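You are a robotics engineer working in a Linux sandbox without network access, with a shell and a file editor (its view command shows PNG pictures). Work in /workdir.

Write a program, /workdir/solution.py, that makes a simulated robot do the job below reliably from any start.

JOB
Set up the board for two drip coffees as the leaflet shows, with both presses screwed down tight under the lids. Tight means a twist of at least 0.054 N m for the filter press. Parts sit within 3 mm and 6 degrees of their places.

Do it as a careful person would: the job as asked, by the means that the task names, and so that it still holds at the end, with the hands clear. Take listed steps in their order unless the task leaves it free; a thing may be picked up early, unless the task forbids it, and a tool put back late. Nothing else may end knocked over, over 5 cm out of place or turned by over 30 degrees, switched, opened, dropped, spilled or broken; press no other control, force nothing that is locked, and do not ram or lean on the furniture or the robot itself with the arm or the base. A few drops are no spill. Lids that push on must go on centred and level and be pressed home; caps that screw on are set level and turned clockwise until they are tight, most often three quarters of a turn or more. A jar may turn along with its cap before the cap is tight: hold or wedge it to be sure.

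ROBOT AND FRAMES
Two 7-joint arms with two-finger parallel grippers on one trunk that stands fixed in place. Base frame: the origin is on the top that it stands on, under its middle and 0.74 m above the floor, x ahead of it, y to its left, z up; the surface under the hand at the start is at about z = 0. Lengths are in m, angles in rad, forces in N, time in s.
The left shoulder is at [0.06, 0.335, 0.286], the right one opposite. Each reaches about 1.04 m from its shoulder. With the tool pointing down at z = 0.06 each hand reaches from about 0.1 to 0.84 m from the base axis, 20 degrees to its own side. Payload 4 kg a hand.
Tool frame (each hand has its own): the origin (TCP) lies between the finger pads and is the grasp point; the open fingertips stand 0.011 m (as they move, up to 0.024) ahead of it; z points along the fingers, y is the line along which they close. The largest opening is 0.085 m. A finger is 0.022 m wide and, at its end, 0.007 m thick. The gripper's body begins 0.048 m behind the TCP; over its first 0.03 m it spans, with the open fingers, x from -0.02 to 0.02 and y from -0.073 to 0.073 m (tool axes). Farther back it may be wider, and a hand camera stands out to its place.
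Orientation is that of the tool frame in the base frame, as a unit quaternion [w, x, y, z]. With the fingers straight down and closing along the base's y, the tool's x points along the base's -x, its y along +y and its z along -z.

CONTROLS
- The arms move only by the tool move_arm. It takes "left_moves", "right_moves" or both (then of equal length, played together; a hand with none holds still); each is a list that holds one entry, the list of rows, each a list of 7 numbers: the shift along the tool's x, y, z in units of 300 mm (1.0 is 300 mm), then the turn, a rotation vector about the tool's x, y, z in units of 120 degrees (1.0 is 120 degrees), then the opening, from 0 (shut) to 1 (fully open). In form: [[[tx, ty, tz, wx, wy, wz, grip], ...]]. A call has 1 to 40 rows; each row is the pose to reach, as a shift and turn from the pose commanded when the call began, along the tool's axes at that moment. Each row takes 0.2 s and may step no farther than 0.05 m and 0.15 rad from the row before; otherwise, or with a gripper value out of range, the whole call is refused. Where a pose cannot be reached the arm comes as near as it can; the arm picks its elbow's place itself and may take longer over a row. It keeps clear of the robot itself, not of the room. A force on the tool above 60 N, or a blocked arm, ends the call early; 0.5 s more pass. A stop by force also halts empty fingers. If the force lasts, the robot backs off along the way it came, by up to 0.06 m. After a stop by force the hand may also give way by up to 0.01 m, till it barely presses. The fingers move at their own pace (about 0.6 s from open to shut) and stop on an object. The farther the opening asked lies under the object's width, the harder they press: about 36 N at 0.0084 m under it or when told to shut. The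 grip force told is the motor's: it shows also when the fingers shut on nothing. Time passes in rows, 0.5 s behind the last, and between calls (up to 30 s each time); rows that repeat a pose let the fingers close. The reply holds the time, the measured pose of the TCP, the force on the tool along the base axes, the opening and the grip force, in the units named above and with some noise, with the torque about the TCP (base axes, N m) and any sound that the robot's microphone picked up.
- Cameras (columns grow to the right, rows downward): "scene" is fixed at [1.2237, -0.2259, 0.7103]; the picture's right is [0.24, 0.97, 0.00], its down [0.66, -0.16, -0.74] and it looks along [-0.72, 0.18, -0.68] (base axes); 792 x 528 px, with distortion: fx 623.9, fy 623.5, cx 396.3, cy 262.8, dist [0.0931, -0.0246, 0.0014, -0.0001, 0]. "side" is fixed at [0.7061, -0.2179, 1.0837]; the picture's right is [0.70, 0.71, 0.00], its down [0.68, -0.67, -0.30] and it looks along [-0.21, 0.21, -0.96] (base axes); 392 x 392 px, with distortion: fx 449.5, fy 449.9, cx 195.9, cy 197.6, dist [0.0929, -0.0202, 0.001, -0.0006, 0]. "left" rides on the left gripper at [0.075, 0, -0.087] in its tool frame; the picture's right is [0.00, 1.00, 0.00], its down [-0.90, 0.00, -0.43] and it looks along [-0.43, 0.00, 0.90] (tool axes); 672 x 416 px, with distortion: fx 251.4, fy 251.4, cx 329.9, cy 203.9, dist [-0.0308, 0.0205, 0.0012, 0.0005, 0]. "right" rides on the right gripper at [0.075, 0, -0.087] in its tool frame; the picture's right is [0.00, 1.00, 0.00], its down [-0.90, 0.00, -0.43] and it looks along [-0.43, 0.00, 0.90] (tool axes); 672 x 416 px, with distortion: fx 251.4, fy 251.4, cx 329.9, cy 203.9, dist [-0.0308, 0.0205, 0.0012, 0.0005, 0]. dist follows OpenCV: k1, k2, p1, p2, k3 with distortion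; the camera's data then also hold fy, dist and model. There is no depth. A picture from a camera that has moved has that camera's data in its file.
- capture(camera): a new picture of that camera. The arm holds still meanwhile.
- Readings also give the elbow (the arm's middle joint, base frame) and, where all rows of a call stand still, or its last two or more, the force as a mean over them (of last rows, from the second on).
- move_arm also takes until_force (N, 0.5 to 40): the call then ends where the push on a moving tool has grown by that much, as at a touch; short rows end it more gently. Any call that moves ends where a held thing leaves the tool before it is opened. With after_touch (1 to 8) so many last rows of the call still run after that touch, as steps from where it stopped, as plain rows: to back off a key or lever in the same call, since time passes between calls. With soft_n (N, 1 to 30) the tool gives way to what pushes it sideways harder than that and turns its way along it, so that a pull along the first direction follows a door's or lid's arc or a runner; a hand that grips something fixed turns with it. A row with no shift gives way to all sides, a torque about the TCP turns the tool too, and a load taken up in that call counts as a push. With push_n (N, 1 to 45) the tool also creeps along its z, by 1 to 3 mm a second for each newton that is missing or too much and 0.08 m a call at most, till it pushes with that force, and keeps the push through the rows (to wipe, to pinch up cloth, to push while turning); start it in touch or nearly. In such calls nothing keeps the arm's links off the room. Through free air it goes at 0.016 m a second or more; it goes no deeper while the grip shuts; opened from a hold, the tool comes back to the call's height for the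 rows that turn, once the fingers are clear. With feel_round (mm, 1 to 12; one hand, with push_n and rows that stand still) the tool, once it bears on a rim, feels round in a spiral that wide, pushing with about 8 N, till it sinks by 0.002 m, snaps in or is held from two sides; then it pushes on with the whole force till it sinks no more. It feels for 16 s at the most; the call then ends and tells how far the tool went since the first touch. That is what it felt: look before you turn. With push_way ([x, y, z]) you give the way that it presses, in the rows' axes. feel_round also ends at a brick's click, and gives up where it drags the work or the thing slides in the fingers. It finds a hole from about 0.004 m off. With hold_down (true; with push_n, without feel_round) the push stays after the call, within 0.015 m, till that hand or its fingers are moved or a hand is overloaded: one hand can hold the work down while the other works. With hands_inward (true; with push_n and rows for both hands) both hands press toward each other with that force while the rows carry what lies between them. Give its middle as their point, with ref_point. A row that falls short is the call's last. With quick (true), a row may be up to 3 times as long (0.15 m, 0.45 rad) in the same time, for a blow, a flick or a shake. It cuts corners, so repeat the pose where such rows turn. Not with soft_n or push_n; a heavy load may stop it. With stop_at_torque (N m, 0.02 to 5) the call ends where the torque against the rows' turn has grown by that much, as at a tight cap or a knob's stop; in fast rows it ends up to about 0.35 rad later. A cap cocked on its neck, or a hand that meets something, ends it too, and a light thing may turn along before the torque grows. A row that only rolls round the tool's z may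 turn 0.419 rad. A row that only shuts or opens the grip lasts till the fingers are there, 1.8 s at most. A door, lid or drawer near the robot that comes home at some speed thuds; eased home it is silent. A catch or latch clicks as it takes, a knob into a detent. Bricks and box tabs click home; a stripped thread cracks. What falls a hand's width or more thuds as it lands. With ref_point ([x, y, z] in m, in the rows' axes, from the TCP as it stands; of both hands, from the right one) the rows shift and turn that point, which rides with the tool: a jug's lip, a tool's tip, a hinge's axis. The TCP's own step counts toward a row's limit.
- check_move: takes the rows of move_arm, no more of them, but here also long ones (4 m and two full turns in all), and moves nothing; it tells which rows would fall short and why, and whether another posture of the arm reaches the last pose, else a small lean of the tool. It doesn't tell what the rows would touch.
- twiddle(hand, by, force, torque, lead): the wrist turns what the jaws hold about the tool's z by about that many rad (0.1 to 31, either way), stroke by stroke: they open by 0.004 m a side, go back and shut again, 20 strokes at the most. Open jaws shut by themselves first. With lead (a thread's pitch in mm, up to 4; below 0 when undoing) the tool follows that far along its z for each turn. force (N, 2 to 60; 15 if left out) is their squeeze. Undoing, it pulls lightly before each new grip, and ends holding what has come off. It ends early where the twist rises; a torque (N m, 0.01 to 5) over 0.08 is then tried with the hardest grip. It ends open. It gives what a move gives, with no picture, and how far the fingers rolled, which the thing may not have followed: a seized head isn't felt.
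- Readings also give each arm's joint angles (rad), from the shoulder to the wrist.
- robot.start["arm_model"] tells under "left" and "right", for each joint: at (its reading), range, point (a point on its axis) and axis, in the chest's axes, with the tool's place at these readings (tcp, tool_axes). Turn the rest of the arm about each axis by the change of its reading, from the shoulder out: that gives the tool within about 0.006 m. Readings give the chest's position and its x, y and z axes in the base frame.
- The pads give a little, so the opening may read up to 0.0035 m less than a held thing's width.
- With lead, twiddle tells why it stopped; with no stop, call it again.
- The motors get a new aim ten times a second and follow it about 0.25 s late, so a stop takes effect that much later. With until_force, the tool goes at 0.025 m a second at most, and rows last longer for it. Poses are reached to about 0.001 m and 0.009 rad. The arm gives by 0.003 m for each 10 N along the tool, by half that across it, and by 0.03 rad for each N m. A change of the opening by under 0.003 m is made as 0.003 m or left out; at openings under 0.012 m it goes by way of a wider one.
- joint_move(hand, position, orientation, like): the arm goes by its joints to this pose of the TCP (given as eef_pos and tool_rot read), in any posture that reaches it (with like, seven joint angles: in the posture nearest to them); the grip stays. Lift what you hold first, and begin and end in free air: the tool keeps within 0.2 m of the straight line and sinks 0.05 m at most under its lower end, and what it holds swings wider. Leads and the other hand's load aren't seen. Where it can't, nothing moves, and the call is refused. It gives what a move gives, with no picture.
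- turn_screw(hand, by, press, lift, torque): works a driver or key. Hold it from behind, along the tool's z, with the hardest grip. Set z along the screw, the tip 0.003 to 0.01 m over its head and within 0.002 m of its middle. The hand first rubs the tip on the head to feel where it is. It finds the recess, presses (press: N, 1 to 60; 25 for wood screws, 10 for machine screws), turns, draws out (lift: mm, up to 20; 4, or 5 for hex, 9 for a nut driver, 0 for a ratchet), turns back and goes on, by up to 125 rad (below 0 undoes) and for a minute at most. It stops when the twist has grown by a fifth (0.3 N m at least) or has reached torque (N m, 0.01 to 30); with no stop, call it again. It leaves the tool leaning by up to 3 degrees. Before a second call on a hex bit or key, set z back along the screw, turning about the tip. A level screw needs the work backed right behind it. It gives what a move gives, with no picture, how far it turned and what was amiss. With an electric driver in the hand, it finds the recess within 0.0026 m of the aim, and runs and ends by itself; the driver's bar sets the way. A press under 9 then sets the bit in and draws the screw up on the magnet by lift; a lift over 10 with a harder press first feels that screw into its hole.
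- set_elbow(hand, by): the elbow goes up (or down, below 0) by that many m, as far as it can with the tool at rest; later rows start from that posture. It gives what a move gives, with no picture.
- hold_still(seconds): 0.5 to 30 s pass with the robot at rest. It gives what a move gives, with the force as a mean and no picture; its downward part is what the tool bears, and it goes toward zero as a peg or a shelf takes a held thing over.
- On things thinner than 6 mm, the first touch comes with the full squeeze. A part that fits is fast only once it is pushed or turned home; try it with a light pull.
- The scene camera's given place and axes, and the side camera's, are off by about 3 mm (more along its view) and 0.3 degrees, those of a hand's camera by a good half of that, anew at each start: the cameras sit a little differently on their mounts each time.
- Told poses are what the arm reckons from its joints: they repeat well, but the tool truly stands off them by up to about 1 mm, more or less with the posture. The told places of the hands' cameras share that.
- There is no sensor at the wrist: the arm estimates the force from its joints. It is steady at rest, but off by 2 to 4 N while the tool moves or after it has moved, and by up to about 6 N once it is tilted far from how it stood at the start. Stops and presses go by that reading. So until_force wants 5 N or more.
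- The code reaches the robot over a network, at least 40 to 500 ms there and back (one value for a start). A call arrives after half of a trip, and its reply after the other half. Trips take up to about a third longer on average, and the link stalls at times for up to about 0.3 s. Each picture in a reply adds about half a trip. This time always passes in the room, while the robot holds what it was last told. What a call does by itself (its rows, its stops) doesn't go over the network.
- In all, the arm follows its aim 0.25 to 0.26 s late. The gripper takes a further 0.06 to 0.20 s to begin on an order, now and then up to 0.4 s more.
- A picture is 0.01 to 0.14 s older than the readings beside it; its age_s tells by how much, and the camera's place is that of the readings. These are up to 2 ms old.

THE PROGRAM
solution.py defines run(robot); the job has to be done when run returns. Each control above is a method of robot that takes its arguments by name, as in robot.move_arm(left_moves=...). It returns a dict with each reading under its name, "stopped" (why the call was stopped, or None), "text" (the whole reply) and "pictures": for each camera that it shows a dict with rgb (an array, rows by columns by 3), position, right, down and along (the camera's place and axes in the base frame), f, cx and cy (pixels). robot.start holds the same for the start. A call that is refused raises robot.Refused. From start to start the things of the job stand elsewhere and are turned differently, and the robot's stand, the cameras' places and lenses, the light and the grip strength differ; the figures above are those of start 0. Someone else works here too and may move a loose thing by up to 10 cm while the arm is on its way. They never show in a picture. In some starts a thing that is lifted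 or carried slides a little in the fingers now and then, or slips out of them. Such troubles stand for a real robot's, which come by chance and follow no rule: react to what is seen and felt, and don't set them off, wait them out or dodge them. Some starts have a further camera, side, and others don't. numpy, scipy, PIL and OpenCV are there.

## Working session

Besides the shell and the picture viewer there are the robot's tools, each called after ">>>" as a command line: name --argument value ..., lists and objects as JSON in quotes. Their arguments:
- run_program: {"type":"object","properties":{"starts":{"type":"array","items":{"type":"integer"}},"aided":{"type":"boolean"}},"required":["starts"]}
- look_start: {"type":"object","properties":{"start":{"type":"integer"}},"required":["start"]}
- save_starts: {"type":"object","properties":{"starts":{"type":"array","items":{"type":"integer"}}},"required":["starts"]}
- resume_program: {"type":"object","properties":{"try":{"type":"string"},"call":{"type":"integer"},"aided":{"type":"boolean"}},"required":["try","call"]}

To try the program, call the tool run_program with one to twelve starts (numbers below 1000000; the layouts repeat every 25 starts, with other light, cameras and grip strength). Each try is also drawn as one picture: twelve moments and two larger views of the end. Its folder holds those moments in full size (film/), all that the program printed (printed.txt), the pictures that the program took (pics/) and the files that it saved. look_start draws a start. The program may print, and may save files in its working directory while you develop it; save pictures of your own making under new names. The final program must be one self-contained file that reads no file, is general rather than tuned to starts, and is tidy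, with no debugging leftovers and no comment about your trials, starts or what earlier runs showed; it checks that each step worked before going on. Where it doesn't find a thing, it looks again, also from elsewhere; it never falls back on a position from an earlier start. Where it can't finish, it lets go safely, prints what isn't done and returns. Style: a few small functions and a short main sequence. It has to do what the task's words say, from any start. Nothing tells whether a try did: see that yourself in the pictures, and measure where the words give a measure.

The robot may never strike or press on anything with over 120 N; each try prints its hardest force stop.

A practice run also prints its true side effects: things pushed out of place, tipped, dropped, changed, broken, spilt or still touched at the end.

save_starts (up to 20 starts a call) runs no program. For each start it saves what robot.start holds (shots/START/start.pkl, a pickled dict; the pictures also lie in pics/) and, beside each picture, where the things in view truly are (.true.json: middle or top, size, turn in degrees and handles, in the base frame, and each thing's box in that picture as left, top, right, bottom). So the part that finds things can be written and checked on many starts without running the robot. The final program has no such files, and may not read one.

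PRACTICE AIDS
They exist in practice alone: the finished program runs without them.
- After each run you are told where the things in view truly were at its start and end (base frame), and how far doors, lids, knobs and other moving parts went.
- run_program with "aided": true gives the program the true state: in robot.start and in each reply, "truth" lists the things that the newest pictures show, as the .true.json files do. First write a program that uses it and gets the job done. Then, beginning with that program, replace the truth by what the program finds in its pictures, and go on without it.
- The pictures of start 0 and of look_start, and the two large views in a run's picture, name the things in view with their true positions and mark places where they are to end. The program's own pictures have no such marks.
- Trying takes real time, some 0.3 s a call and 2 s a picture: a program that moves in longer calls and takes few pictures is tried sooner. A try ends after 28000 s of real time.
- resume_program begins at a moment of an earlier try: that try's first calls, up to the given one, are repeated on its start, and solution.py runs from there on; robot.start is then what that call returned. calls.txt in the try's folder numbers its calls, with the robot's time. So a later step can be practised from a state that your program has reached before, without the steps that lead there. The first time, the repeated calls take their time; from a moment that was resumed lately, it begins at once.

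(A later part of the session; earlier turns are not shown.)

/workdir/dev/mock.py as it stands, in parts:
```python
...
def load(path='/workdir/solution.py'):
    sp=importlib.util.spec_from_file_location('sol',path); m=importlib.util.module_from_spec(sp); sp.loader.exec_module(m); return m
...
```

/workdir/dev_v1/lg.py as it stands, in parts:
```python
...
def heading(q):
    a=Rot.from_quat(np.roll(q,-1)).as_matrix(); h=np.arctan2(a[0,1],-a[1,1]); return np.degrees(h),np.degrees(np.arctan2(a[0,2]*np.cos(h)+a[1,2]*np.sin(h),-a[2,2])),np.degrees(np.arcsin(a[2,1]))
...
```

```bash
cd /workdir && for r in 009 010 011 012 013 014 015 016 017; do echo "=== $r"; sed -n '/^def run/,$p' runs/${r}_start0/solution.py | cut -c1-220 | head -24; echo ---; cut -c1-200 runs/${r}_start0/printed.txt | tail -8; done 2>&1 | head -230
```

```text
=== 009
def run(robot):
    b=B(robot); h='right'
    b.last=robot.hold_still(seconds=0.5); b.g[h]=0
    print(b.tr())
    b.last=robot.move_arm(right_moves=[[[0,0,0,0,0,0,0.4]]]); b.g[h]=0.4
    b.last=robot.hold_still(seconds=0.5); print('open',b.tr())
    p,R=b.pose(h)
    b.go(h,p,tool(0.6+1.35));b.go(h,p,tool(0.6+2.7)); b.settle(h,p)
    b.grip(h,0); b.say(h); print(b.tr())
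    for i in range(14):
        b.last=robot.move_arm(right_moves=[[[0,0,0,0,0,k*0.1/2.094,0] for k in (1,2,3,4,4,4)]],push_n=3)
        l=b.last; print(i,l['right_eef_pos'],l['right_force'],l['right_ft_torque'],b.tr(),l['stopped'],b.snd())
---
6 [0.3882, -0.0858, 0.1653] [-0.4, 0.3, 3.2] [0.04, 0.07, -0.1] glass:[0.389, -0.086, 0.048],-141.0,0 plate:[0.389, -0.086, 0.087],91.0,0 chamber:[0.389, -0.086, 0.114],173.0,0 press:[0.389, -0.086, 0
7 [0.3889, -0.0859, 0.1653] [0.8, -0.1, 2.8] [0.18, 0.26, -0.08] glass:[0.389, -0.086, 0.048],-141.0,0 plate:[0.389, -0.087, 0.087],88.0,0 chamber:[0.389, -0.086, 0.114],169.0,0 press:[0.39, -0.086, 0
8 [0.3888, -0.0857, 0.1654] [-0.1, -0.6, 2.5] [0.22, 0.05, 0.01] glass:[0.389, -0.086, 0.048],-141.0,0 plate:[0.389, -0.086, 0.087],86.0,0 chamber:[0.389, -0.086, 0.114],167.0,1 press:[0.39, -0.086, 0
9 [0.3885, -0.0855, 0.1652] [0.5, -0.7, 4.1] [0.08, 0.11, -0.03] glass:[0.389, -0.086, 0.048],-141.0,0 plate:[0.389, -0.087, 0.087],84.0,0 chamber:[0.389, -0.086, 0.114],165.0,0 press:[0.389, -0.086, 
10 [0.3885, -0.0855, 0.1651] [-0.7, -0.8, 3.7] [0.04, -0.02, -0.05] glass:[0.389, -0.086, 0.048],-141.0,0 plate:[0.389, -0.086, 0.087],80.0,0 chamber:[0.389, -0.086, 0.114],160.0,0 press:[0.389, -0.08
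11 [0.3886, -0.0861, 0.1649] [-0.7, -0.1, 2.7] [-0.09, 0.07, -0.09] glass:[0.389, -0.086, 0.048],-141.0,0 plate:[0.388, -0.087, 0.087],78.0,0 chamber:[0.389, -0.087, 0.114],157.0,0 press:[0.389, -0.08
12 [0.3882, -0.086, 0.1649] [-0.1, -0.5, 2.9] [-0.06, -0.02, -0.01] glass:[0.389, -0.086, 0.048],-141.0,0 plate:[0.388, -0.087, 0.087],76.0,0 chamber:[0.389, -0.087, 0.114],154.0,0 press:[0.389, -0.08
13 [0.3885, -0.0861, 0.1648] [-0.2, 0.1, 3.5] [-0.06, 0.08, -0.02] glass:[0.389, -0.086, 0.048],-142.0,0 plate:[0.388, -0.087, 0.087],75.0,0 chamber:[0.389, -0.087, 0.114],154.0,0 press:[0.389, -0.087
=== 010
def run(robot):
    b=B(robot); h='right'
    b.last=robot.hold_still(seconds=0.5); b.g[h]=0
    print(b.tr())
    for i in range(8):
        b.last=robot.twiddle(hand=h,by=3.14,force=20,torque=0.07,lead=1.0)
        l=b.last; print(i,l['time_s'],l['right_eef_pos'],l['right_force'],l['right_gripper_width'],b.tr(),l['stopped'],b.snd())
---
0 145.7 [0.3876, -0.0875, 0.1659] [0.7, -0.9, 0.6] 0.0244 glass:[0.389, -0.086, 0.048],-140.0,0 plate:[0.388, -0.086, 0.087],6.0,0 chamber:[0.389, -0.087, 0.114],23.0,0 press:[0.389, -0.087, 0.13],-47
1 164.5 [0.3887, -0.0878, 0.1658] [-0.1, -0.1, 0.6] 0.0244 glass:[0.389, -0.087, 0.048],-144.0,0 plate:[0.389, -0.088, 0.087],-90.0,0 chamber:[0.389, -0.088, 0.114],-115.0,0 press:[0.389, -0.088, 0.13
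2 182.7 [0.3896, -0.0889, 0.1658] [0.9, -0.2, -0.5] 0.0244 glass:[0.389, -0.087, 0.048],-144.0,0 plate:[0.389, -0.088, 0.087],-127.0,0 chamber:[0.389, -0.089, 0.114],66.0,0 press:[0.389, -0.089, 0.13]
3 200.7 [0.3905, -0.0883, 0.1656] [-0.1, -0.1, 0.1] 0.0244 glass:[0.389, -0.087, 0.048],-144.0,0 plate:[0.39, -0.088, 0.087],152.0,0 chamber:[0.39, -0.089, 0.114],-74.0,0 press:[0.39, -0.089, 0.13],13
4 219.2 [0.3902, -0.0884, 0.1648] [-0.3, 1.0, -0.6] 0.0244 glass:[0.389, -0.087, 0.048],-144.0,0 plate:[0.39, -0.088, 0.087],101.0,0 chamber:[0.391, -0.088, 0.114],126.0,0 press:[0.391, -0.088, 0.13],
5 237.5 [0.3909, -0.0874, 0.1652] [-1.3, 0.5, -0.5] 0.0244 glass:[0.389, -0.087, 0.048],-145.0,0 plate:[0.39, -0.088, 0.087],74.0,0 chamber:[0.391, -0.088, 0.114],-42.0,0 press:[0.391, -0.088, 0.13],1
6 255.7 [0.3906, -0.0867, 0.1653] [-0.6, 0.5, 0.1] 0.0244 glass:[0.389, -0.087, 0.048],-145.0,0 plate:[0.39, -0.087, 0.087],62.0,0 chamber:[0.391, -0.087, 0.114],139.0,0 press:[0.391, -0.087, 0.13],-4
7 273.7 [0.3916, -0.0871, 0.1647] [-1.1, -0.5, -0.4] 0.0244 glass:[0.39, -0.087, 0.048],-146.0,0 plate:[0.391, -0.087, 0.087],-11.0,0 chamber:[0.391, -0.087, 0.114],-18.0,0 press:[0.391, -0.087, 0.13]
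=== 011
def run(robot):
    b=B(robot); h='right'
    b.last=robot.hold_still(seconds=0.5); b.g[h]=0
    p,R=b.pose(h)
    for stroke in range(4):
        b.grip(h,0.022)
        cur=np.arctan2(b.pose(h)[1][1,0],b.pose(h)[1][0,0]); 
        if cur>2.5: cur-=2*np.pi
        for a in np.linspace(cur,2.2,3)[1:]: b.go(h,p,tool(a))
        b.settle(h,p,tool(2.2))
        b.grip(h,0); print(b.ty())
        b.last=robot.move_arm(right_moves=[[[0,0,0,0,0,0,0]]*5],push_n=25); b.say(h); print(b.ty())
        for i in range(4):
            b.last=robot.move_arm(right_moves=[[[0,0,0,0,0,k*0.08/2.094,0] for k in range(1,11)]],push_n=25)
            l=b.last; print(i,l['right_eef_pos'],l['right_force'],l['right_ft_torque'][2],b.ty(),l['stopped'],b.snd()[2:])
        b.go(h,p+[0,0,-0.001*(stroke+1)*0.5]); 
---
3 [0.3908, -0.084, 0.1598] [-1.5, -0.9, 25.4] 0.07 {'glass': (-133.0, 389, -85, 48, 0), 'plate': (-73.0, 390, -85, 87, 0), 'chamber': (19.0, 391, -85, 113, 0), 'press': (135.0, 391, -85, 128, 0)} None
{'glass': (-129.0, 388, -85, 48, 0), 'plate': (30.0, 388, -86, 87, 0), 'chamber': (126.0, 389, -87, 114, 0), 'press': (-117.0, 389, -87, 129, 1)}
 220.7 right [0.3898, -0.085, 0.1641] [0.002, 0.451, 0.893, 0.006] F [-2.3, -2.3, 22.9] T [0.06, 0.19, 0.02] w 0.016 36.1 q [0.253, 0.461, -0.531, 1.843, 0.29, 0.902, 1.29]
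{'glass': (-129.0, 388, -85, 48, 0), 'plate': (30.0, 389, -85, 87, 0), 'chamber': (127.0, 390, -86, 113, 1), 'press': (-116.0, 390, -85, 128, 1)}
0 [0.3908, -0.0845, 0.1605] [-2.7, -1.2, 23.3] -0.04 {'glass': (-129.0, 388, -85, 48, 0), 'plate': (30.0, 390, -85, 87, 0), 'chamber': (126.0, 391, -85, 113, 0), 'press': (-156.0, 391, -85, 128, 1)} N
1 [0.3913, -0.0843, 0.16] [-2.1, -0.8, 22.3] -0.04 {'glass': (-129.0, 389, -85, 48, 0), 'plate': (30.0, 390, -85, 87, 0), 'chamber': (125.0, 391, -85, 113, 1), 'press': (158.0, 391, -85, 128, 1)} None
2 [0.3915, -0.0844, 0.1592] [-3.7, -1.3, 24.3] 0.03 {'glass': (-129.0, 389, -85, 48, 0), 'plate': (29.0, 390, -85, 87, 0), 'chamber': (125.0, 392, -85, 113, 0), 'press': (112.0, 392, -85, 128, 0)} Non
3 [0.3915, -0.0848, 0.1589] [-1.6, -1.7, 25.2] -0.12 {'glass': (-129.0, 389, -85, 48, 0), 'plate': (29.0, 391, -85, 87, 0), 'chamber': (124.0, 392, -84, 113, 0), 'press': (67.0, 392, -85, 128, 0)} Non
=== 012
def run(robot):
    b=B(robot); h='right'
    b.last=robot.hold_still(seconds=0.5); b.g[h]=0
    p,R=b.pose(h)
    for stroke in range(8):
        b.grip(h,0.032)
        cur=np.arctan2(b.pose(h)[1][1,0],b.pose(h)[1][0,0]); 
        if cur>2.5: cur-=2*np.pi
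        b.go(h,p+[0,0,0.004])
        for a in np.linspace(cur,2.2,3)[1:]: b.go(h,p+[0,0,0.004],tool(a))
        b.settle(h,p,tool(2.2))
        b.grip(h,0); y=b.ty(); print('regrip',y['chamber'],y['press'])
        b.last=robot.move_arm(right_moves=[[[0,0,0,0,0,0,0]]*5],push_n=15)
        for i in range(4):
            b.last=robot.move_arm(right_moves=[[[0,0,0,0,0,k*0.08/2.094,0] for k in range(1,11)]],push_n=15)
            y=b.ty(); l=b.last; print(i,l['right_eef_pos'],l['right_force'][2],l['right_ft_torque'][2],y['chamber'],y['press'],l['stopped'],b.snd())
---
1 [0.3894, -0.0847, 0.1649] 14.2 0.0 (19.0, 391, -84, 113, 1) (-131.0, 391, -84, 127, 1) None []
2 [0.3905, -0.0844, 0.1649] 15.8 -0.13 (18.0, 391, -84, 113, 1) (-177.0, 392, -85, 127, 1) None []
3 [0.3903, -0.0839, 0.1647] 15.2 0.05 (17.0, 391, -85, 113, 1) (136.0, 391, -85, 127, 1) None []
regrip (46.0, 388, -85, 114, 0) (165.0, 388, -85, 127, 0)
0 [0.3895, -0.085, 0.1647] 13.7 -0.01 (45.0, 390, -84, 113, 0) (119.0, 390, -84, 127, 0) None []
1 [0.389, -0.0846, 0.1646] 14.0 -0.08 (45.0, 390, -84, 113, 0) (73.0, 391, -84, 127, 1) None []
2 [0.3899, -0.0845, 0.1644] 15.0 -0.07 (44.0, 391, -85, 113, 1) (27.0, 391, -85, 127, 1) None []
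3 [0.3904, -0.0842, 0.1642] 14.5 -0.02 (36.0, 391, -85, 113, 0) (-19.0, 392, -85, 126, 1) None []
=== 013
def run(robot):
    b=B(robot); h='right'; b.g[h]=0
    for push,n in ((15,9),(25,4),(40,4)):
        b.last=robot.move_arm(right_moves=[[[0,0,0,0,0,0,0]]*4],push_n=push)
        for i in range(n):
            b.last=robot.move_arm(right_moves=[[[0,0,0,0,0,k*0.04/2.094,0] for k in range(1,4)]],push_n=push,hold_down=True)
            y=b.ty(); l=b.last; T=[robot.hold_still(seconds=0.5)['right_ft_torque'][2] for k in range(4)]
            R=b.pose(h)[1]
            print(push,l['right_eef_pos'][2],l['right_force'][2],'T',l['right_ft_torque'][2],T,'hand',round(np.degrees(np.arctan2(R[1,0],R[0,0])),1),'ch',y['chamber'][0],'pr',y['press'][0],'rel',(y['chamber'][0]-y['press
---
25 0.161 23.3 T 0.12 [0.1, 0.08, 0.09, 0.08] hand -79.9 ch 18.0 pr -37.0 rel 55.0 None ['right_still pressing with: 25']
25 0.1587 22.9 T 0.14 [0.09, 0.1, 0.08, 0.09] hand -87.1 ch 16.0 pr -38.0 rel 54.0 None ['right_still pressing with: 25']
25 0.157 25.1 T 0.03 [-0.01, 0.0, -0.01, 0.0] hand -93.8 ch 16.0 pr -39.0 rel 55.0 None ['right_still pressing with: 25']
25 0.156 23.7 T -0.03 [-0.07, -0.07, -0.08, -0.08] hand -100.7 ch 13.0 pr -42.0 rel 55.0 None ['right_still pressing with: 25']
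40 0.1343 27.3 T -0.13 [-0.21, -0.22, -0.23, -0.21] hand -107.6 ch 12.0 pr -43.0 rel 55.0 None ['right_still pressing with: 40']
40 0.1301 40.4 T -0.05 [-0.16, -0.17, -0.16, -0.17] hand -114.1 ch 6.0 pr -49.0 rel 55.0 None ['right_still pressing with: 40']
40 0.1301 40.0 T 0.01 [-0.09, -0.13, -0.13, -0.13] hand -120.9 ch -1.0 pr -56.0 rel 55.0 None ['right_still pressing with: 40']
40 0.13 40.9 T 0.1 [-0.03, 0.0, -0.01, -0.01] hand -128.0 ch -8.0 pr -63.0 rel 55.0 None ['right_still pressing with: 40']
=== 014
def run(robot):
    b=B(robot); h='right'; b.g[h]=0
    b.last=robot.move_arm(right_moves=[[[0,0,-0.002/0.3,0,0,0,0]]]);
    b.grip(h,0.024); p,R=b.pose(h); b.go(h,p+[0,0,0.01]); b.go(h,p+[0,0,0.1],tool(0.6)); y=b.ty(); print(y)
    c=np.array([y['chamber'][1]/1000,y['chamber'][2]/1000,0.128]); hd=np.radians(y['chamber'][0]-90)
    RL=tool(hd,np.radians(80))
    b.go('left',[0.36,0.1,0.36],tool(-0.7))
    b.last=robot.joint_move(hand='left',position=list(c-RL[:,2]*0.02+[0,0,0.08]),orientation=Rq(RL)); b.say('left')
    b.go('left',c-RL[:,2]*0.05+[0,0,0.03],RL);b.go('left',c-RL[:,2]*0.05,RL); b.settle('left',c-RL[:,2]*0.05,RL);b.go('left',c-RL[:,2]*0.003,RL,step=0.01); b.settle('left',c-RL[:,2]*0.003,RL); b.say('left'); print(b.snd(
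    print(b.grip('left',0.070)); y=b.ty(); print(y)
    q=np.array([y['press'][1]/1000,y['press'][2]/1000,0.1665])
    b.go(h,q+[0,0,0.02],tool(0.6)); b.go(h,q,tool(0.6),step=0.01);b.settle(h,q,tool(0.6)); b.say(h); print(b.snd()); b.cap('scene')
    for tq in (0.02,0.03,0.04,0.054,0.054,0.08,0.1,0.15,0.25,0.4):
        b.last=robot.twiddle(hand=h,by=1.2,force=30,torque=tq,lead=1.0)
        y=b.ty(); l=b.last
        print(tq,l['right_eef_pos'],'ch',y['chamber'][0],'pr',y['press'][0],'rel',(y['chamber'][0]-y['press'][0])%360,l['stopped'],[s for s in b.snd() if 'mean force' not in s])
---
    b.last=robot.joint_move(hand='left',position=list(c-RL[:,2]*0.02+[0,0,0.08]),orientation=Rq(RL)); b.say('left')
           ~~~~~~~~~~~~~~~~^^^^^^^^^^^^^^^^^^^^^^^^^^^^^^^^^^^^^^^^^^^^^^^^^^^^^^^^^^^^^^^^^^^^^^^^^
           ~~~~~~~~~~~~^^
Refused: it found no way there; nothing moved
=== 015
def run(robot):
    b=B(robot); h='right'; b.g[h]=0
    b.last=robot.move_arm(right_moves=[[[0,0,-0.002/0.3,0,0,0,0]]]);
    b.grip(h,0.024); p,R=b.pose(h); b.go(h,p+[0,0,0.01]); y=b.ty(); print(y)
    c=np.array([y['chamber'][1]/1000,y['chamber'][2]/1000,0.145]); hd=np.radians(y['chamber'][0])
    b.go(h,c+[0,0,0.05],tool(hd),g=0.07); b.go(h,c,tool(hd),step=0.01); b.settle(h,c,tool(hd)); print(b.grip(h,0))
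    b.go(h,c+[0,0,0.1]); b.go(h,[0.56,-0.25,0.3],tool(0.0))
    RL=tool(-0.7,np.radians(90)); S=np.array([0.6,-0.06,0.27])
    b.go('left',[0.36,0.2,0.36],tool(-0.4))
    b.jm('left',S-RL[:,2]*0.06+[0,0,0.0],RL)
    T=S+[0,0,0.059-0.015]
    b.go(h,T,tool(0.4)); b.settle(h,T,tool(0.4)); b.say(h); print(b.snd())
    b.go('left',S-RL[:,2]*0.01,RL,step=0.01); b.settle('left',S-RL[:,2]*0.01,RL); b.say('left'); print(b.snd())
    print(b.grip('left',0)); b.grip(h,0.07); b.go(h,T+[0,0,0.03]); b.cap('scene'); y=b.ty(S); print(y)
    q=np.array([y['press'][1]/1000,y['press'][2]/1000,y['chamber'][3]/1000+0.0525])
    b.go(h,q+[0,0,0.01],tool(0.4),g=0.024); b.go(h,q,tool(0.4),step=0.01);b.settle(h,q,tool(0.4)); b.say(h); print(b.snd()); b.cap('scene')
    for tq in (0.02,0.03,0.04,0.054,0.054,0.08,0.1,0.15,0.25,0.4):
        b.last=robot.twiddle(hand=h,by=1.2,force=30,torque=tq,lead=1.0)
        y=b.ty(S); l=b.last
        print(tq,l['right_eef_pos'],'ch',y['chamber'][0],'pr',y['press'][0],'rel',(y['chamber'][0]-y['press'][0])%360,l['stopped'],[s for s in b.snd() if 'mean force' not in s])
---
0.04 [0.6008, -0.0611, 0.333] ch 23.0 pr -16.0 rel 39.0 the twist at the wrist rose to the torque asked for ['fingers rolled: 0.035', 'strokes: 2', 'stopped: the twist at the wrist rose to the torque 
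0.054 [0.6007, -0.0613, 0.3324] ch 23.0 pr -21.0 rel 44.0 the twist at the wrist rose to the torque asked for ['fingers rolled: 0.035', 'strokes: 2', 'stopped: the twist at the wrist rose to the torqu
0.054 [0.6008, -0.0612, 0.3317] ch 23.0 pr -23.0 rel 46.0 the twist at the wrist rose to the torque asked for ['fingers rolled: 0.0', 'strokes: 2', 'stopped: the twist at the wrist rose to the torque 
0.08 [0.6009, -0.0613, 0.331] ch 23.0 pr -29.0 rel 52.0 the twist at the wrist rose to the torque asked for ['fingers rolled: 0.035', 'strokes: 2', 'stopped: the twist at the wrist rose to the torque 
0.1 [0.6009, -0.0614, 0.3305] ch 23.0 pr -31.0 rel 54.0 the twist at the wrist rose to the torque asked for ['fingers rolled: 0.035', 'strokes: 2', 'stopped: the twist at the wrist rose to the torque 
0.15 [0.6009, -0.0618, 0.3298] ch 23.0 pr -30.0 rel 53.0 the twist at the wrist rose to the torque asked for ['fingers rolled: 0.035', 'strokes: 2', 'stopped: the twist at the wrist rose to the torque
0.25 [0.6007, -0.0621, 0.3293] ch 22.0 pr -29.0 rel 51.0 the twist at the wrist rose to the torque asked for ['fingers rolled: 0.559', 'strokes: 2', 'stopped: the twist at the wrist rose to the torque
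0.4 [0.601, -0.0618, 0.3295] ch 22.0 pr -32.0 rel 54.0 None ['fingers rolled: 1.204', 'strokes: 2']
=== 016
def run(robot):
    b=B(robot); h='right'; b.g[h]=0
    c=np.array([0.3885,-0.0863]); az=azim(h,c)
    def st(tag):
        y=b.ty(); l=b.last
        print(tag,l['time_s'],l['right_eef_pos'],'F',l['right_force'],'T',l['right_ft_torque'][2],'q',l['right_joint angles'][2],l['right_joint angles'][6],y.get('glass'),y.get('plate'),y['chamber'],y['press'],'rel',(y['
    for sp,pn in ((0.4,15),(0.2,15),(0.1,15),(0.4,20),(0.4,10),(0.4,6)):
        b.grip(h,0.026); p,R=b.pose(h)
        b.go(h,[*c,0.172],R)
        b.go(h,[*c,0.172],tool(az)); b.go(h,[*c,0.172],tool(az,0,-1.9))
        b.go(h,[*c,0.1675]); b.settle(h,np.array([*c,0.1675]),tool(az,0,-1.9)); b.grip(h,0); b.cap('scene'); st('regrip')
        n=int(round(3.8/sp))
        b.last=robot.move_arm(right_moves=[[[0,0,0,0,0,0,0]]*8],push_n=pn,hold_down=True); st('push')
        rows=[[0,0,0,0,0,3.8*k/n/np.radians(120),0] for k in range(1,n+1)]
        b.last=robot.move_arm(right_moves=[rows],push_n=pn); b.cap('scene'); st(f'sp {sp} pn {pn}')
---
    b.last=robot.move_arm(right_moves=[rows],push_n=pn); b.cap('scene'); st(f'sp {sp} pn {pn}')
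           ~~~~~~~~~~~~~~^^^^^^^^^^^^^^^^^^^^^^^^^^^^^^
           ~~~~~~~~~~~~^^
Refused: row 1 steps farther than a row can; nothing moved
=== 017
def run(robot):
    b=B(robot); h='right'; b.g[h]=0
    c=np.array([0.3885,-0.0863]); az=azim(h,c)
    def st(tag):
        y=b.ty(); l=b.last
        print(tag,l['time_s'],l['right_eef_pos'],'F',l['right_force'],'T',l['right_ft_torque'][2],'q',l['right_joint angles'][2],l['right_joint angles'][6],y.get('glass'),y.get('plate'),y['chamber'],y['press'],'rel',(y['
    for sp,pn in ((0.4,15),(0.145,15),(0.08,15),(0.4,20),(0.4,10),(0.4,6)):
        b.grip(h,0.026); p,R=b.pose(h)
        b.go(h,[*c,0.172],R)
        b.go(h,[*c,0.172],tool(az)); b.go(h,[*c,0.172],tool(az,0,-1.5))
        b.go(h,[*c,0.1675]); b.settle(h,np.array([*c,0.1675]),tool(az,0,-1.5)); b.grip(h,0); b.cap('scene'); st('regrip')
        for sp in (sp,0.145):
            n=int(np.ceil(2.8/sp))
            rows=[[0,0,0,0,0,0,0]]*min(8,40-n)+[[0,0,0,0,0,2.8*k/n/np.radians(120),0] for k in range(1,n+1)]
            try:
                b.last=robot.move_arm(right_moves=[rows],push_n=pn); b.cap('scene'); st(f'sp {sp} pn {pn}'); break
            except robot.Refused as e: print(e)
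---
regrip 183.4 [0.3881, -0.087, 0.1673] F [-0.7, 1.0, 0.6] T 0.07 q -0.504 1.241 (-141.0, 389, -86, 48, 0) (107.0, 388, -87, 87, 0) (-166.0, 388, -86, 114, 0) (-179.0, 388, -86, 129, 0) rel 13.0 None
sp 0.08 pn 15 192.1 [0.3897, -0.085, 0.166] F [-1.0, 0.9, 13.9] T -0.06 q 0.194 -1.199 (-142.0, 390, -85, 48, 0) (107.0, 390, -86, 87, 0) (-167.0, 391, -86, 113, 0) (20.0, 391, -86, 129, 1) rel 173.0 
regrip 204.8 [0.3881, -0.087, 0.1675] F [0.2, -0.1, -0.3] T -0.16 q -0.501 1.246 (-142.0, 390, -85, 48, 0) (107.0, 389, -87, 87, 0) (-166.0, 389, -87, 114, 1) (22.0, 389, -88, 129, 1) rel 172.0 None
sp 0.4 pn 20 211.3 [0.3909, -0.0852, 0.166] F [-0.7, -0.9, 21.4] T 0.05 q 0.206 -1.192 (-142.0, 390, -85, 48, 0) (107.0, 390, -86, 87, 0) (-167.0, 391, -85, 113, 0) (-139.0, 391, -85, 128, 0) rel 332.
regrip 224.1 [0.3883, -0.0868, 0.1675] F [0.2, -0.2, -1.1] T -0.04 q -0.496 1.251 (-142.0, 390, -85, 48, 0) (114.0, 389, -86, 87, 0) (-155.0, 388, -86, 114, 0) (-127.0, 388, -86, 129, 0) rel 332.0 Non
sp 0.4 pn 10 230.6 [0.3894, -0.0858, 0.1666] F [-0.6, 0.4, 9.7] T -0.09 q 0.192 -1.189 (-142.0, 390, -85, 48, 0) (113.0, 390, -86, 87, 0) (-158.0, 390, -86, 113, 1) (72.0, 390, -86, 128, 1) rel 130.0 
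regrip 243.1 [0.3878, -0.086, 0.1673] F [0.6, 0.9, -0.1] T 0.02 q -0.499 1.248 (-142.0, 390, -85, 48, 0) (113.0, 390, -86, 87, 0) (-158.0, 389, -87, 114, 0) (72.0, 389, -87, 128, 0) rel 130.0 None
sp 0.4 pn 6 249.8 [0.3891, -0.0863, 0.1664] F [-1.1, 0.6, 5.8] T -0.06 q 0.187 -1.192 (-143.0, 390, -85, 48, 0) (111.0, 389, -85, 87, 0) (-163.0, 388, -86, 114, 0) (-89.0, 388, -86, 128, 1) rel 286.0 
```

```bash
cd /workdir && cat > dev/ev.py <<'EOF'
import pickle,sys,numpy as np,glob
for run in sys.argv[1:]:
    L=pickle.load(open(f'/workdir/runs/{run}/log.pkl','rb'))
    g=[e['reply'][e['side'][0]+'_gripper_force'] for e in L if e['side'] and e['tags'][0].startswith('grip') and e['reply'][e['side'][0]+'_gripper_force']>5]
    print(run,'grip',np.median(g))
EOF
python3 dev/ev.py $(ls runs | grep 022)
```

```text
022_start1 grip 19.8
022_start12 grip 25.85
022_start15 grip 25.9
022_start17 grip 21.8
022_start18 grip 28.7
022_start2 grip 26.8
022_start21 grip 30.9
022_start3 grip 23.8
022_start5 grip 25.6
022_start7 grip 29.7
022_start8 grip 39.6
022_start9 grip 35.6
```

```bash
cd /workdir && cat > dev/ev.py <<'EOF'
import pickle,sys,numpy as np,glob
sys.path.insert(0,'/workdir/dev')
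from lg import heading
from scipy.spatial.transform import Rotation as Rot
np.set_printoptions(precision=1,suppress=True,linewidth=200)
for run in sys.argv[1:]:
    L=pickle.load(open(f'/workdir/runs/{run}/log.pkl','rb')); st={}; ref=None
    print('==',run)
    for e in L:
        r=e['reply']; h=e['side'][0] if e['side'] else e['kw'].get('hand')
        if h: st[h]=r; cur=h
        tags=[t.split(':')[0] for t in e['tags']]
        if 'screw_down' in tags: continue
        if h and r['stopped'] and 'left the tool' in r['stopped']: print('  ',e['n'],'LEFT',tags[:4],np.array(r[h+'_eef_pos'])*1000)
        if e['name']!='capture' or not st: continue
        q=st[cur]; p=np.array(q[cur+'_eef_pos']); R=Rot.from_quat(np.roll(q[cur+'_tool_rot'],-1)).as_matrix()
        if q[cur+'_gripper_force']>5:
            ts=[t for t in r['truth'] if t['name'].split()[-1] not in('board','leaflet')]
            if not ts: continue
            t=min(ts,key=lambda t:np.linalg.norm(np.array(t['centre'])-p-R[:,2]*0.025))
            o=(np.array(t['centre'])-p)@R*1000; y=(t['yaw']-heading(q[cur+'_tool_rot'])[0])
            if ref is None: ref=(o,y,e['n'])
            elif np.linalg.norm(o-ref[0])>1.7 or t['tilt']>1 or abs((y-ref[1]+180)%360-180)>2: print('  ',e['n'],'from',ref[2],tags[1],t['name'].split()[-1],'shift',o-ref[0],'tilt',t['tilt'],'yaw %.0f'%((y-ref[1]+180)%360-180),q[cur+'_gripper_width'])
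        else: ref=None
EOF
python3 dev/ev.py $(ls runs | grep 022); grep -h -B1 -A1 "MOVED\|REFUSED\|CHECK" runs/022*/printed.txt | cut -c1-200 | head -40; grep -c . runs/022*/printed.txt
```

```text
== 022_start1
   130 from 123 set_aside glass shift [-0.9  0.8  1.8] tilt 0 yaw 3 0.0573
   132 from 123 lower glass shift [-1.5 -0.3  1.2] tilt 0 yaw 3 0.0573
   470 from 467 overlook press shift [0.6 0.4 0. ] tilt 25 yaw 1 0.0159
   473 from 467 overlook press shift [ 1.2  0.8 -0.2] tilt 25 yaw 1 0.0159
   476 from 467 overlook press shift [ 0.3 -0.1 -0.2] tilt 42 yaw 4 0.0159
   477 from 467 recover press shift [ 0.3 -0.1 -0.2] tilt 42 yaw 4 0.0159
   478 from 467 recover press shift [ 0.3 -0.1 -0.2] tilt 42 yaw 4 0.0159
   510 from 507 overlook plate shift [-37.2  75.  -91.3] tilt 0 yaw 166 0.0
   513 from 507 overlook chamber shift [-116.5   49.  -160.3] tilt 0 yaw -171 0.0
   516 from 507 overlook chamber shift [-2.3 42.2  1.1] tilt 90 yaw 117 0.0
   517 from 507 recover chamber shift [-2.3 42.2  1.1] tilt 90 yaw 117 0.0
   518 from 507 recover chamber shift [-2.3 42.2  1.1] tilt 90 yaw 117 0.0
   550 from 547 overlook plate shift [-37.6  74.1 -91.6] tilt 0 yaw 166 0.0
   553 from 547 overlook chamber shift [-117.6   48.4 -160.4] tilt 0 yaw -171 0.0
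   556 from 547 overlook chamber shift [-2.7 42.   0.2] tilt 90 yaw 116 0.0
   557 from 547 recover chamber shift [-2.7 42.   0.2] tilt 90 yaw 116 0.0
   558 from 547 recover chamber shift [-2.7 42.   0.2] tilt 90 yaw 116 0.0
== 022_start12
   78 LEFT ['swing', 'follow', 'travel', 'seat'] [558.4 174.3 182.7]
   79 from 74 recover tin shift [ 12.  -42.6 135.2] tilt 0 yaw 14 0.0
   80 from 74 run tin shift [ 12.  -42.6 135.2] tilt 0 yaw 14 0.0
   220 from 213 set_aside plate shift [-1.2  0.6  3.4] tilt 1 yaw -2 0.0567
   221 LEFT ['move', 'go', 'lower', 'set_aside'] [180.8 -87.7  59.1]
   222 from 213 recover plate shift [-2.  -0.5 30.1] tilt 0 yaw 0 0.0
   223 from 213 run plate shift [-2.  -0.5 30.1] tilt 0 yaw 0 0.0
   347 from 339 seat chamber shift [0.4 0.1 1.7] tilt 0 yaw -2 0.05
   350 from 339 lower chamber shift [-0.5  0.   1.7] tilt 0 yaw -2 0.05
   397 from 388 lower press shift [-1.4 -0.3  0.9] tilt 0 yaw -0 0.0157
   566 from 563 overlook press shift [ 0.6 -0.1  1.3] tilt 25 yaw -11 0.0157
   570 from 563 overlook press shift [ 0.1 -0.7  0.7] tilt 25 yaw -11 0.0157
   573 from 563 overlook press shift [ 0.8 -0.4  0.2] tilt 17 yaw -12 0.0157
   574 from 563 recover press shift [ 0.8 -0.4  0.2] tilt 17 yaw -12 0.0157
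   575 from 563 recover press shift [ 0.8 -0.4  0.2] tilt 17 yaw -12 0.0157
   608 from 605 overlook press shift [142.3 -67.5 251.3] tilt 0 yaw 5 0.0
   612 from 605 overlook chamber shift [291.4 -73.7 222.6] tilt 0 yaw -113 0.0
   615 from 605 overlook plate shift [ 299.8 -187.5  248.1] tilt 0 yaw -169 0.0
   616 from 605 recover plate shift [ 299.8 -187.5  248.1] tilt 0 yaw -169 0.0
   617 from 605 recover plate shift [ 299.8 -187.5  248.1] tilt 0 yaw -169 0.0
   650 from 647 overlook press shift [143.9 -67.3 251.1] tilt 0 yaw 5 0.0
   654 from 647 overlook chamber shift [291.  -73.5 221.4] tilt 0 yaw -112 0.0
   657 from 647 overlook plate shift [ 300.1 -185.9  247.8] tilt 0 yaw -169 0.0
   658 from 647 recover plate shift [ 300.1 -185.9  247.8] tilt 0 yaw -169 0.0
   659 from 647 recover plate shift [ 300.1 -185.9  247.8] tilt 0 yaw -169 0.0
== 022_start15
   84 LEFT ['swing', 'follow', 'travel', 'set_aside'] [442.3  54.8 180.8]
   85 from 80 recover tin shift [ 31.1  32.3 133. ] tilt 0 yaw -18 0.0
   86 from 80 run tin shift [ 31.1  32.3 133. ] tilt 0 yaw -18 0.0
   318 LEFT ['move', 'go', 'pick', 'fetch'] [ 175.9 -111.9  142. ]
   370 LEFT ['swing', 'follow', 'travel', 'seat'] [221.3  21.7 214.2]
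   371 from 366 recover chamber shift [-49.3  37.7 159.3] tilt 0 yaw -29 0.0
   372 from 366 run chamber shift [-49.3  37.7 159.3] tilt 0 yaw -29 0.0
   424 from 417 seat chamber shift [ 0.9 -0.1  0.7] tilt 0 yaw 3 0.0503
   427 from 417 lower chamber shift [0.9 0.5 0.4] tilt 0 yaw 3 0.0503
   451 LEFT ['move', 'go', 'follow', 'travel'] [435.8  52.5 145.7]
   505 from 498 seat chamber shift [-0.2 -0.7  2.1] tilt 0 yaw -1 0.05
   508 from 498 lower chamber shift [-0.1  0.6  2.5] tilt 0 yaw -1 0.05
   528 from 522 seat press shift [-1.2  1.7  0.4] tilt 0 yaw 0 0.016
   724 from 716 set_aside press shift [0.4 0.1 5.5] tilt 1 yaw -2 0.0156
   726 from 716 lower press shift [0.7 0.2 5.2] tilt 1 yaw -2 0.0156
   853 from 850 overlook press shift [ 0.2 -0.6  0.5] tilt 22 yaw -5 0.016
   857 from 850 overlook press shift [-0.3  0.7  0.1] tilt 22 yaw -5 0.016
   860 from 850 overlook press shift [-0.2 -0.1  0.1] tilt 4 yaw -7 0.016
   861 from 850 recover press shift [-0.2 -0.1  0.1] tilt 4 yaw -7 0.016
   862 from 850 recover press shift [-0.2 -0.1  0.1] tilt 4 yaw -7 0.016
   894 from 891 overlook plate shift [117.2 120.8  68. ] tilt 0 yaw 153 0.0
   898 from 891 overlook plate shift [387.7 178.8 198.6] tilt 0 yaw 148 0.0
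   901 from 891 overlook chamber shift [209.7 177.4 173.6] tilt 90 yaw 174 0.0
   902 from 891 recover chamber shift [209.7 177.4 173.6] tilt 90 yaw 174 0.0
   903 from 891 recover chamber shift [209.7 177.4 173.6] tilt 90 yaw 174 0.0
   935 from 932 overlook plate shift [117.5 120.4  68.9] tilt 0 yaw 154 0.0
   939 from 932 overlook plate shift [385.3 177.7 198.9] tilt 0 yaw 148 0.0
   942 from 932 overlook chamber shift [208.2 175.6 173.4] tilt 90 yaw 175 0.0
   943 from 932 recover chamber shift [208.2 175.6 173.4] tilt 90 yaw 175 0.0
   944 from 932 recover chamber shift [208.2 175.6 173.4] tilt 90 yaw 175 0.0
== 022_start17
   211 from 202 set_aside plate shift [-1.3  0.2  1.4] tilt 0 yaw 1 0.0576
   547 from 544 overlook press shift [-0.5  0.1  0.3] tilt 11 yaw 2 0.0156
   550 from 544 overlook press shift [-0.4  0.4 -0.7] tilt 28 yaw 0 0.0156
   554 from 544 overlook press shift [ 0.5 -0.  -0.9] tilt 28 yaw 0 0.0156
   555 from 544 recover press shift [ 0.5 -0.  -0.9] tilt 28 yaw 0 0.0156
   556 from 544 recover press shift [ 0.5 -0.  -0.9] tilt 28 yaw 0 0.0156
   586 from 583 overlook press shift [-0.4  1.3 -1.2] tilt 10 yaw 1 0.0156
   589 from 583 overlook press shift [-0.8  0.5 -0.7] tilt 28 yaw 0 0.0156
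   593 from 583 overlook press shift [ 0.5  1.5 -1.7] tilt 28 yaw 0 0.0156
   594 from 583 recover press shift [ 0.8  0.5 -1.5] tilt 28 yaw 0 0.0156
   595 from 583 recover press shift [ 0.8  0.5 -1.5] tilt 28 yaw 0 0.0156
   625 from 622 overlook press shift [-0.2  1.  -0. ] tilt 10 yaw 1 0.0156
   628 from 622 overlook press shift [-0.3  1.2 -0.3] tilt 27 yaw 1 0.0156
   632 from 622 overlook press shift [-0.2  0.7 -0.9] tilt 27 yaw 1 0.0156
   633 from 622 recover press shift [ 0.2  0.7 -1.8] tilt 27 yaw 1 0.0156
   634 from 622 recover press shift [-0.2  0.7 -0.9] tilt 27 yaw 1 0.0156
== 022_start18
== 022_start2
   222 LEFT ['swing', 'follow', 'travel', 'set_aside'] [817.4 195.4 184.3]
   223 from 218 recover plate shift [-69.1 -18.9 137.6] tilt 0 yaw 4 0.0
   224 from 218 run plate shift [-69.1 -18.9 137.6] tilt 0 yaw 4 0.0
== 022_start21
   257 from 248 set_aside plate shift [-2.3  0.7  0.3] tilt 0 yaw -0 0.058
   259 from 248 lower plate shift [-1.8  0.5 -0.4] tilt 0 yaw -0 0.058
   275 from 273 pick plate shift [-0.7 -0.4  1.5] tilt 0 yaw 0 0.0576
   328 from 320 seat chamber shift [-1.1  0.6  0.4] tilt 1 yaw 4 0.0508
   331 from 320 lower chamber shift [-1.3  0.8  0.7] tilt 1 yaw 4 0.0508
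   351 from 345 seat press shift [ 0.7 -0.6  0.3] tilt 0 yaw 3 0.016
   354 from 345 lower press shift [-0.   0.3  0.1] tilt 0 yaw 3 0.016
   529 LEFT ['move', 'go', 'follow', 'travel'] [189.  244.5 179.9]
   562 from 556 overlook chamber shift [ 95.4 -21.6  61.7] tilt 0 yaw 45 0.0
   565 from 556 overlook press shift [211.3 108.8 189.2] tilt 0 yaw 85 0.0
   568 from 556 overlook lid shift [-125.8  106.1   12.4] tilt 0 yaw -119 0.0
   569 from 556 recover lid shift [-125.8  106.1   12.4] tilt 0 yaw -119 0.0
   570 from 556 recover lid shift [-125.8  106.1   12.4] tilt 0 yaw -119 0.0
   614 from 608 overlook chamber shift [ 96.6 -21.7  62.2] tilt 0 yaw 44 0.0
   617 from 608 overlook press shift [214.  109.8 188.9] tilt 0 yaw 84 0.0
   620 from 608 overlook lid shift [-124.1  106.9   13.2] tilt 0 yaw -121 0.0
   621 from 608 recover lid shift [-124.1  106.9   13.2] tilt 0 yaw -121 0.0
   622 from 608 recover lid shift [-124.1  106.9   13.2] tilt 0 yaw -121 0.0
== 022_start3
   133 from 131 pick glass shift [ 1.1  0.1 -1.4] tilt 0 yaw 0 0.0576
   550 from 546 overlook press shift [-0.7  0.8 -0.6] tilt 22 yaw 1 0.0157
   553 from 546 overlook press shift [ 0.4 -0.   0.3] tilt 22 yaw 1 0.0157
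   556 from 546 overlook press shift [ 0.2  0.8 -0. ] tilt 22 yaw 1 0.0157
   557 from 546 recover press shift [ 0.2  0.8 -0. ] tilt 22 yaw 1 0.0157
   558 from 546 recover press shift [-0.4  0.1 -0.3] tilt 22 yaw 1 0.0157
   586 from 582 overlook press shift [-0.8  0.2  0.7] tilt 21 yaw 2 0.0157
   589 from 582 overlook press shift [ 0.4  0.5 -0.1] tilt 22 yaw 2 0.0157
   592 from 582 overlook press shift [-0.2 -0.6  0.9] tilt 21 yaw 1 0.0157
   593 from 582 recover press shift [-0.2 -0.6  0.9] tilt 21 yaw 1 0.0157
   594 from 582 recover press shift [-0.2 -0.6  0.9] tilt 21 yaw 1 0.0157
   622 from 618 overlook press shift [ 0.1 -0.6  0.7] tilt 21 yaw 1 0.0157
   625 from 618 overlook press shift [-0.1 -0.2  0.3] tilt 21 yaw 2 0.0157
   628 from 618 overlook press shift [-0.1  0.6  1. ] tilt 21 yaw 1 0.0157
   629 from 618 recover press shift [-0.7 -0.1  0.7] tilt 21 yaw 1 0.0157
   630 from 618 recover press shift [-0.7 -0.1  0.7] tilt 21 yaw 1 0.0157
== 022_start5
   156 from 149 seat glass shift [ 1.6 -0.2 -4. ] tilt 2 yaw 0 0.056
   159 from 149 lower glass shift [ 2.2 -0.6 -4.1] tilt 2 yaw -0 0.056
   238 from 232 seat plate shift [ 0.2 -0.7  0.9] tilt 0 yaw -4 0.0576
   241 from 232 lower plate shift [-0.2 -0.6  0.5] tilt 0 yaw -4 0.0576
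   479 from 476 overlook press shift [0.4 0.1 0.2] tilt 23 yaw -1 0.0156
   482 from 476 overlook press shift [0.4 0.5 0.5] tilt 23 yaw -1 0.0156
   486 from 476 overlook press shift [ 0.4 -0.6  1.2] tilt 32 yaw 2 0.0156
   487 from 476 recover press shift [ 0.4 -0.6  1.2] tilt 32 yaw 2 0.0156
   488 from 476 recover press shift [ 0.4 -0.6  1.2] tilt 32 yaw 2 0.0156
   521 from 518 overlook plate shift [245.8 238.6  47.5] tilt 0 yaw -69 0.0
   524 from 518 overlook chamber shift [192.3 162.3  -8.9] tilt 0 yaw -2 0.0
   528 from 518 overlook lid shift [205.4  54.2 107.4] tilt 0 yaw 121 0.0
   529 from 518 recover lid shift [205.4  54.2 107.4] tilt 0 yaw 121 0.0
   530 from 518 recover lid shift [205.4  54.2 107.4] tilt 0 yaw 121 0.0
   563 from 560 overlook plate shift [246.1 236.8  49. ] tilt 0 yaw -70 0.0
   566 from 560 overlook chamber shift [191.8 160.5  -7.7] tilt 0 yaw -3 0.0
   570 from 560 overlook lid shift [205.5  52.  109.9] tilt 0 yaw 121 0.0
   571 from 560 recover lid shift [205.5  52.  109.9] tilt 0 yaw 121 0.0
   572 from 560 recover lid shift [205.5  52.  109.9] tilt 0 yaw 121 0.0
== 022_start7
   212 LEFT ['move', 'go', 'pick', 'fetch'] [ 193.4 -100.7  104.7]
   213 from 211 recover plate shift [-0.8  3.6 76. ] tilt 0 yaw 3 0.0
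   214 from 211 run plate shift [-0.8  3.6 76. ] tilt 0 yaw 3 0.0
== 022_start8
   137 from 135 pick glass shift [-4.6 -0.4  2.6] tilt 0 yaw 0 0.0576
   172 from 165 seat glass shift [-0.3 -0.9 -3.8] tilt 0 yaw -0 0.056
   175 from 165 lower glass shift [ 0.2 -1.1 -2.8] tilt 0 yaw 0 0.056
   226 from 220 seat plate shift [-0.7  0.1 -0. ] tilt 1 yaw -5 0.0576
   229 from 220 lower plate shift [-0.6 -0.2  0.1] tilt 1 yaw -5 0.0576
   293 LEFT ['move', 'go', 'pick', 'fetch'] [179.1  -4.2 145.5]
   397 LEFT ['swing', 'follow', 'travel', 'seat'] [381.   -9.7 301.2]
   398 from 393 recover chamber shift [-10.8   3.4 245.4] tilt 0 yaw -32 0.0
   399 from 393 run chamber shift [-10.8   3.4 245.4] tilt 0 yaw -32 0.0
   473 from 466 seat press shift [0.8 0.3 0.3] tilt 0 yaw -5 0.016
   476 from 466 lower press shift [ 0.1  0.7 -0.6] tilt 0 yaw -8 0.0156
   574 from 571 overlook chamber shift [ 31.9 -99.9 -81.9] tilt 0 yaw -112 0.0
   577 from 571 overlook press shift [  11.  -235.4 -109. ] tilt 0 yaw -15 0.0
   580 from 571 overlook lid shift [-132.7   90.8  -91.7] tilt 0 yaw -138 0.0
   581 from 571 recover lid shift [-132.7   90.8  -91.7] tilt 0 yaw -138 0.0
   582 from 571 recover lid shift [-132.7   90.8  -91.7] tilt 0 yaw -138 0.0
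   611 from 608 overlook chamber shift [  30.4 -100.5  -82.4] tilt 0 yaw -112 0.0
   614 from 608 overlook press shift [   9.4 -236.  -108.8] tilt 0 yaw -15 0.0
   617 from 608 overlook lid shift [-134.4   88.4  -91.3] tilt 0 yaw -138 0.0
   618 from 608 recover lid shift [-134.4   88.4  -91.3] tilt 0 yaw -138 0.0
   619 from 608 recover lid shift [-134.4   88.4  -91.3] tilt 0 yaw -138 0.0
   648 from 645 overlook chamber shift [  31.3 -100.4  -83.6] tilt 0 yaw -111 0.0
   651 from 645 overlook press shift [  11.1 -234.1 -108.5] tilt 0 yaw -16 0.0
   654 from 645 overlook lid shift [-133.    88.6  -91.9] tilt 0 yaw -137 0.0
   655 from 645 recover lid shift [-133.    88.6  -91.9] tilt 0 yaw -137 0.0
   656 from 645 recover lid shift [-133.    88.6  -91.9] tilt 0 yaw -137 0.0
== 022_start9
   429 LEFT ['move', 'go', 'follow', 'travel'] [205.2  99.5 180.1]
   450 from 447 overlook chamber shift [ 152.6 -235.5    0.9] tilt 0 yaw 146 0.0
   453 from 447 overlook press shift [ 296.  -148.3   39.5] tilt 0 yaw -65 0.0
   456 from 447 overlook press shift [  46.5  154.5 -103.2] tilt 0 yaw -171 0.0
   457 from 447 recover press shift [  46.5  154.5 -103.2] tilt 0 yaw -171 0.0
   458 from 447 recover press shift [  46.5  154.5 -103.2] tilt 0 yaw -171 0.0
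   503 from 500 overlook chamber shift [ 152.6 -236.5    0.1] tilt 0 yaw 146 0.0
   506 from 500 overlook press shift [ 294.3 -148.9   37.6] tilt 0 yaw 132 0.0
   509 from 500 overlook press shift [  48.2  150.  -101.3] tilt 0 yaw 26 0.0
   510 from 500 recover press shift [  48.2  150.  -101.3] tilt 0 yaw 26 0.0
   511 from 500 recover press shift [  48.2  150.  -101.3] tilt 0 yaw 26 0.0
   543 from 540 overlook chamber shift [ 153.6 -237.4    0.6] tilt 0 yaw 146 0.0
   546 from 540 overlook press shift [ 294.5 -150.    39.3] tilt 0 yaw 133 0.0
   549 from 540 overlook press shift [  48.9  151.2 -102.3] tilt 0 yaw 27 0.0
   550 from 540 recover press shift [  48.9  151.2 -102.3] tilt 0 yaw 27 0.0
   551 from 540 recover press shift [  48.9  151.2 -102.3] tilt 0 yaw 27 0.0
TROUBLE tin 0 the left arm was stopped on its way
MOVED tin [-0.025 -0.021  0.   ]
lowered tin [ 0.8 -0.5  0.1] [-0.5  1.1  1.1]
runs/022_start1/printed.txt:41
runs/022_start12/printed.txt:46
runs/022_start15/printed.txt:58
runs/022_start17/printed.txt:58
runs/022_start18/printed.txt:17
runs/022_start2/printed.txt:15
runs/022_start21/printed.txt:36
runs/022_start3/printed.txt:56
runs/022_start5/printed.txt:32
runs/022_start7/printed.txt:29
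runs/022_start8/printed.txt:34
runs/022_start9/printed.txt:32
```

```bash
cd /workdir && for r in 022_start2 022_start5 022_start18; do echo == $r; python3 - $r <<'EOF'
import pickle,sys,numpy as np
run=sys.argv[1]
L=pickle.load(open(f'/workdir/runs/{run}/log.pkl','rb'))
pr=open(f'/workdir/runs/{run}/printed.txt').read()
# find the first failed grip
for i,e in enumerate(L):
    if e['side'] and e['tags'][0].startswith('grip') and 'pick' in e['tags'][1]:
        h=e['side'][0]; w=e['reply'][h+'_gripper_width']
        if e['reply'][h+'_gripper_force']>5 and min(abs(w-x) for x in (0.048,0.057,0.058,0.051,0.016,0.015))>0.002 or (L[i-1]['side'] and L[i-1]['reply']['stopped']):
            for f in L[i-9:i+3]:
                r=f['reply']; h2=f['side'][0] if f['side'] else f['kw'].get('hand')
                if h2: p=np.array(r[h2+'_eef_pos']); print(f['n'],r['time_s'],f['name'],[t.split(':')[0] for t in f['tags'][:3]],p,r[h2+'_gripper_width'],r['stopped'])
                else: print(f['n'],'   capture',[(t['name'].split()[-1],t['centre'],t['yaw']) for t in r['truth'] if np.hypot(*(np.array(t['centre'][:2])-p[:2]))<0.13])
            break
EOF
done
```

```text
== 022_start2
60 82.2 move_arm ['move', 'go', 'follow'] [0.4999 0.0649 0.1103] 0.0851 None
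62    capture [('board', [0.5, 0.065, 0.01], -180.0)]
63 83.7 move_arm ['move', 'go', 'follow'] [0.4998 0.065  0.1809] 0.0704 None
64 88.2 joint_move ['swing', 'follow', 'travel'] [0.6871 0.1849 0.1802] 0.0704 None
65 89.7 move_arm ['move', 'go', 'follow'] [0.6879 0.1854 0.1388] 0.0704 None
67 91.2 move_arm ['grip', 'pick', 'fetch'] [0.6876 0.1854 0.1372] 0.0704 None
68    capture [('tin', [0.687, 0.185, 0.023], -138.0), ('press', [0.72, 0.097, 0.023], -163.0)]
69 92.1 move_arm ['move', 'go', 'pick'] [0.6877 0.1853 0.1228] 0.0704 None
70 95.7 move_arm ['move', 'pick', 'fetch'] [0.6875 0.1846 0.0625] 0.0704 stopped in row 13 (left hand): the force on the tool changed by as much as was asked; the commanded pose now lies on the row's line, as far along as the tool got
71 96.4 move_arm ['grip', 'pick', 'fetch'] [0.6874 0.185  0.063 ] 0.0704 None
72 97.4 move_arm ['move', 'go', 'pick'] [0.6861 0.1852 0.1365] 0.0704 None
73 98.2 move_arm ['move', 'go', 'follow'] [0.6864 0.185  0.1781] 0.0704 None
== 022_start5
91 154.8 move_arm ['move', 'go', 'release'] [ 0.5032 -0.0437  0.1497] 0.0704 None
92    capture [('board', [0.503, -0.044, 0.01], -1.0), ('tin', [0.503, -0.044, 0.035], 23.0)]
93 157.0 move_arm ['move', 'go', 'follow'] [ 0.503  -0.0445  0.1801] 0.0792 None
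94 160.0 joint_move ['swing', 'follow', 'travel'] [ 0.2995 -0.197   0.1803] 0.0792 None
95 161.0 move_arm ['move', 'go', 'follow'] [ 0.3001 -0.197   0.1556] 0.0792 None
97 162.3 move_arm ['grip', 'pick', 'fetch'] [ 0.3002 -0.1972  0.1556] 0.0792 None
98    capture [('glass', [0.3, -0.197, 0.036], -158.0)]
99 163.7 move_arm ['move', 'go', 'pick'] [ 0.2993 -0.1971  0.1402] 0.0792 None
100 167.2 move_arm ['move', 'pick', 'fetch'] [ 0.3005 -0.1969  0.0844] 0.08 stopped in row 12 (right hand): the force on the tool changed by as much as was asked; the commanded pose now lies on the row's line, as far along as the tool got
101 168.2 move_arm ['grip', 'pick', 'fetch'] [ 0.3005 -0.1971  0.0845] 0.0796 None
102 169.5 move_arm ['move', 'go', 'pick'] [ 0.2995 -0.197   0.1556] 0.0792 None
103 170.6 move_arm ['move', 'go', 'follow'] [ 0.2996 -0.1971  0.1802] 0.0792 None
== 022_start18
260 436.6 joint_move ['swing', 'follow', 'travel'] [0.1645 0.0491 0.2397] 0.0796 None
261 438.8 joint_move ['swing', 'follow', 'travel'] [ 0.2183 -0.094   0.2576] 0.0796 None
262 441.1 joint_move ['swing', 'follow', 'travel'] [ 0.2628 -0.2146  0.2393] 0.0796 None
263 442.5 move_arm ['move', 'go', 'follow'] [ 0.263  -0.2141  0.1183] 0.0796 None
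265 443.8 move_arm ['grip', 'pick', 'fetch'] [ 0.2627 -0.2139  0.1183] 0.0796 None
266    capture [('plate', [0.263, -0.214, 0.009], 60.0)]
267 445.5 move_arm ['move', 'go', 'pick'] [ 0.2629 -0.2132  0.103 ] 0.0796 None
268 449.3 move_arm ['move', 'pick', 'fetch'] [ 0.2628 -0.2143  0.0284] 0.0796 None
269    capture [('plate', [0.242, -0.269, 0.009], 60.0)]
270 451.8 move_arm ['grip', 'pick', 'fetch'] [ 0.2628 -0.2143  0.0286] 0.0 None
271 453.4 move_arm ['grip', 'pick', 'fetch'] [ 0.2628 -0.2143  0.0286] 0.0803 None
272 454.9 move_arm ['move', 'go', 'pick'] [ 0.2633 -0.2135  0.1191] 0.0803 None
```

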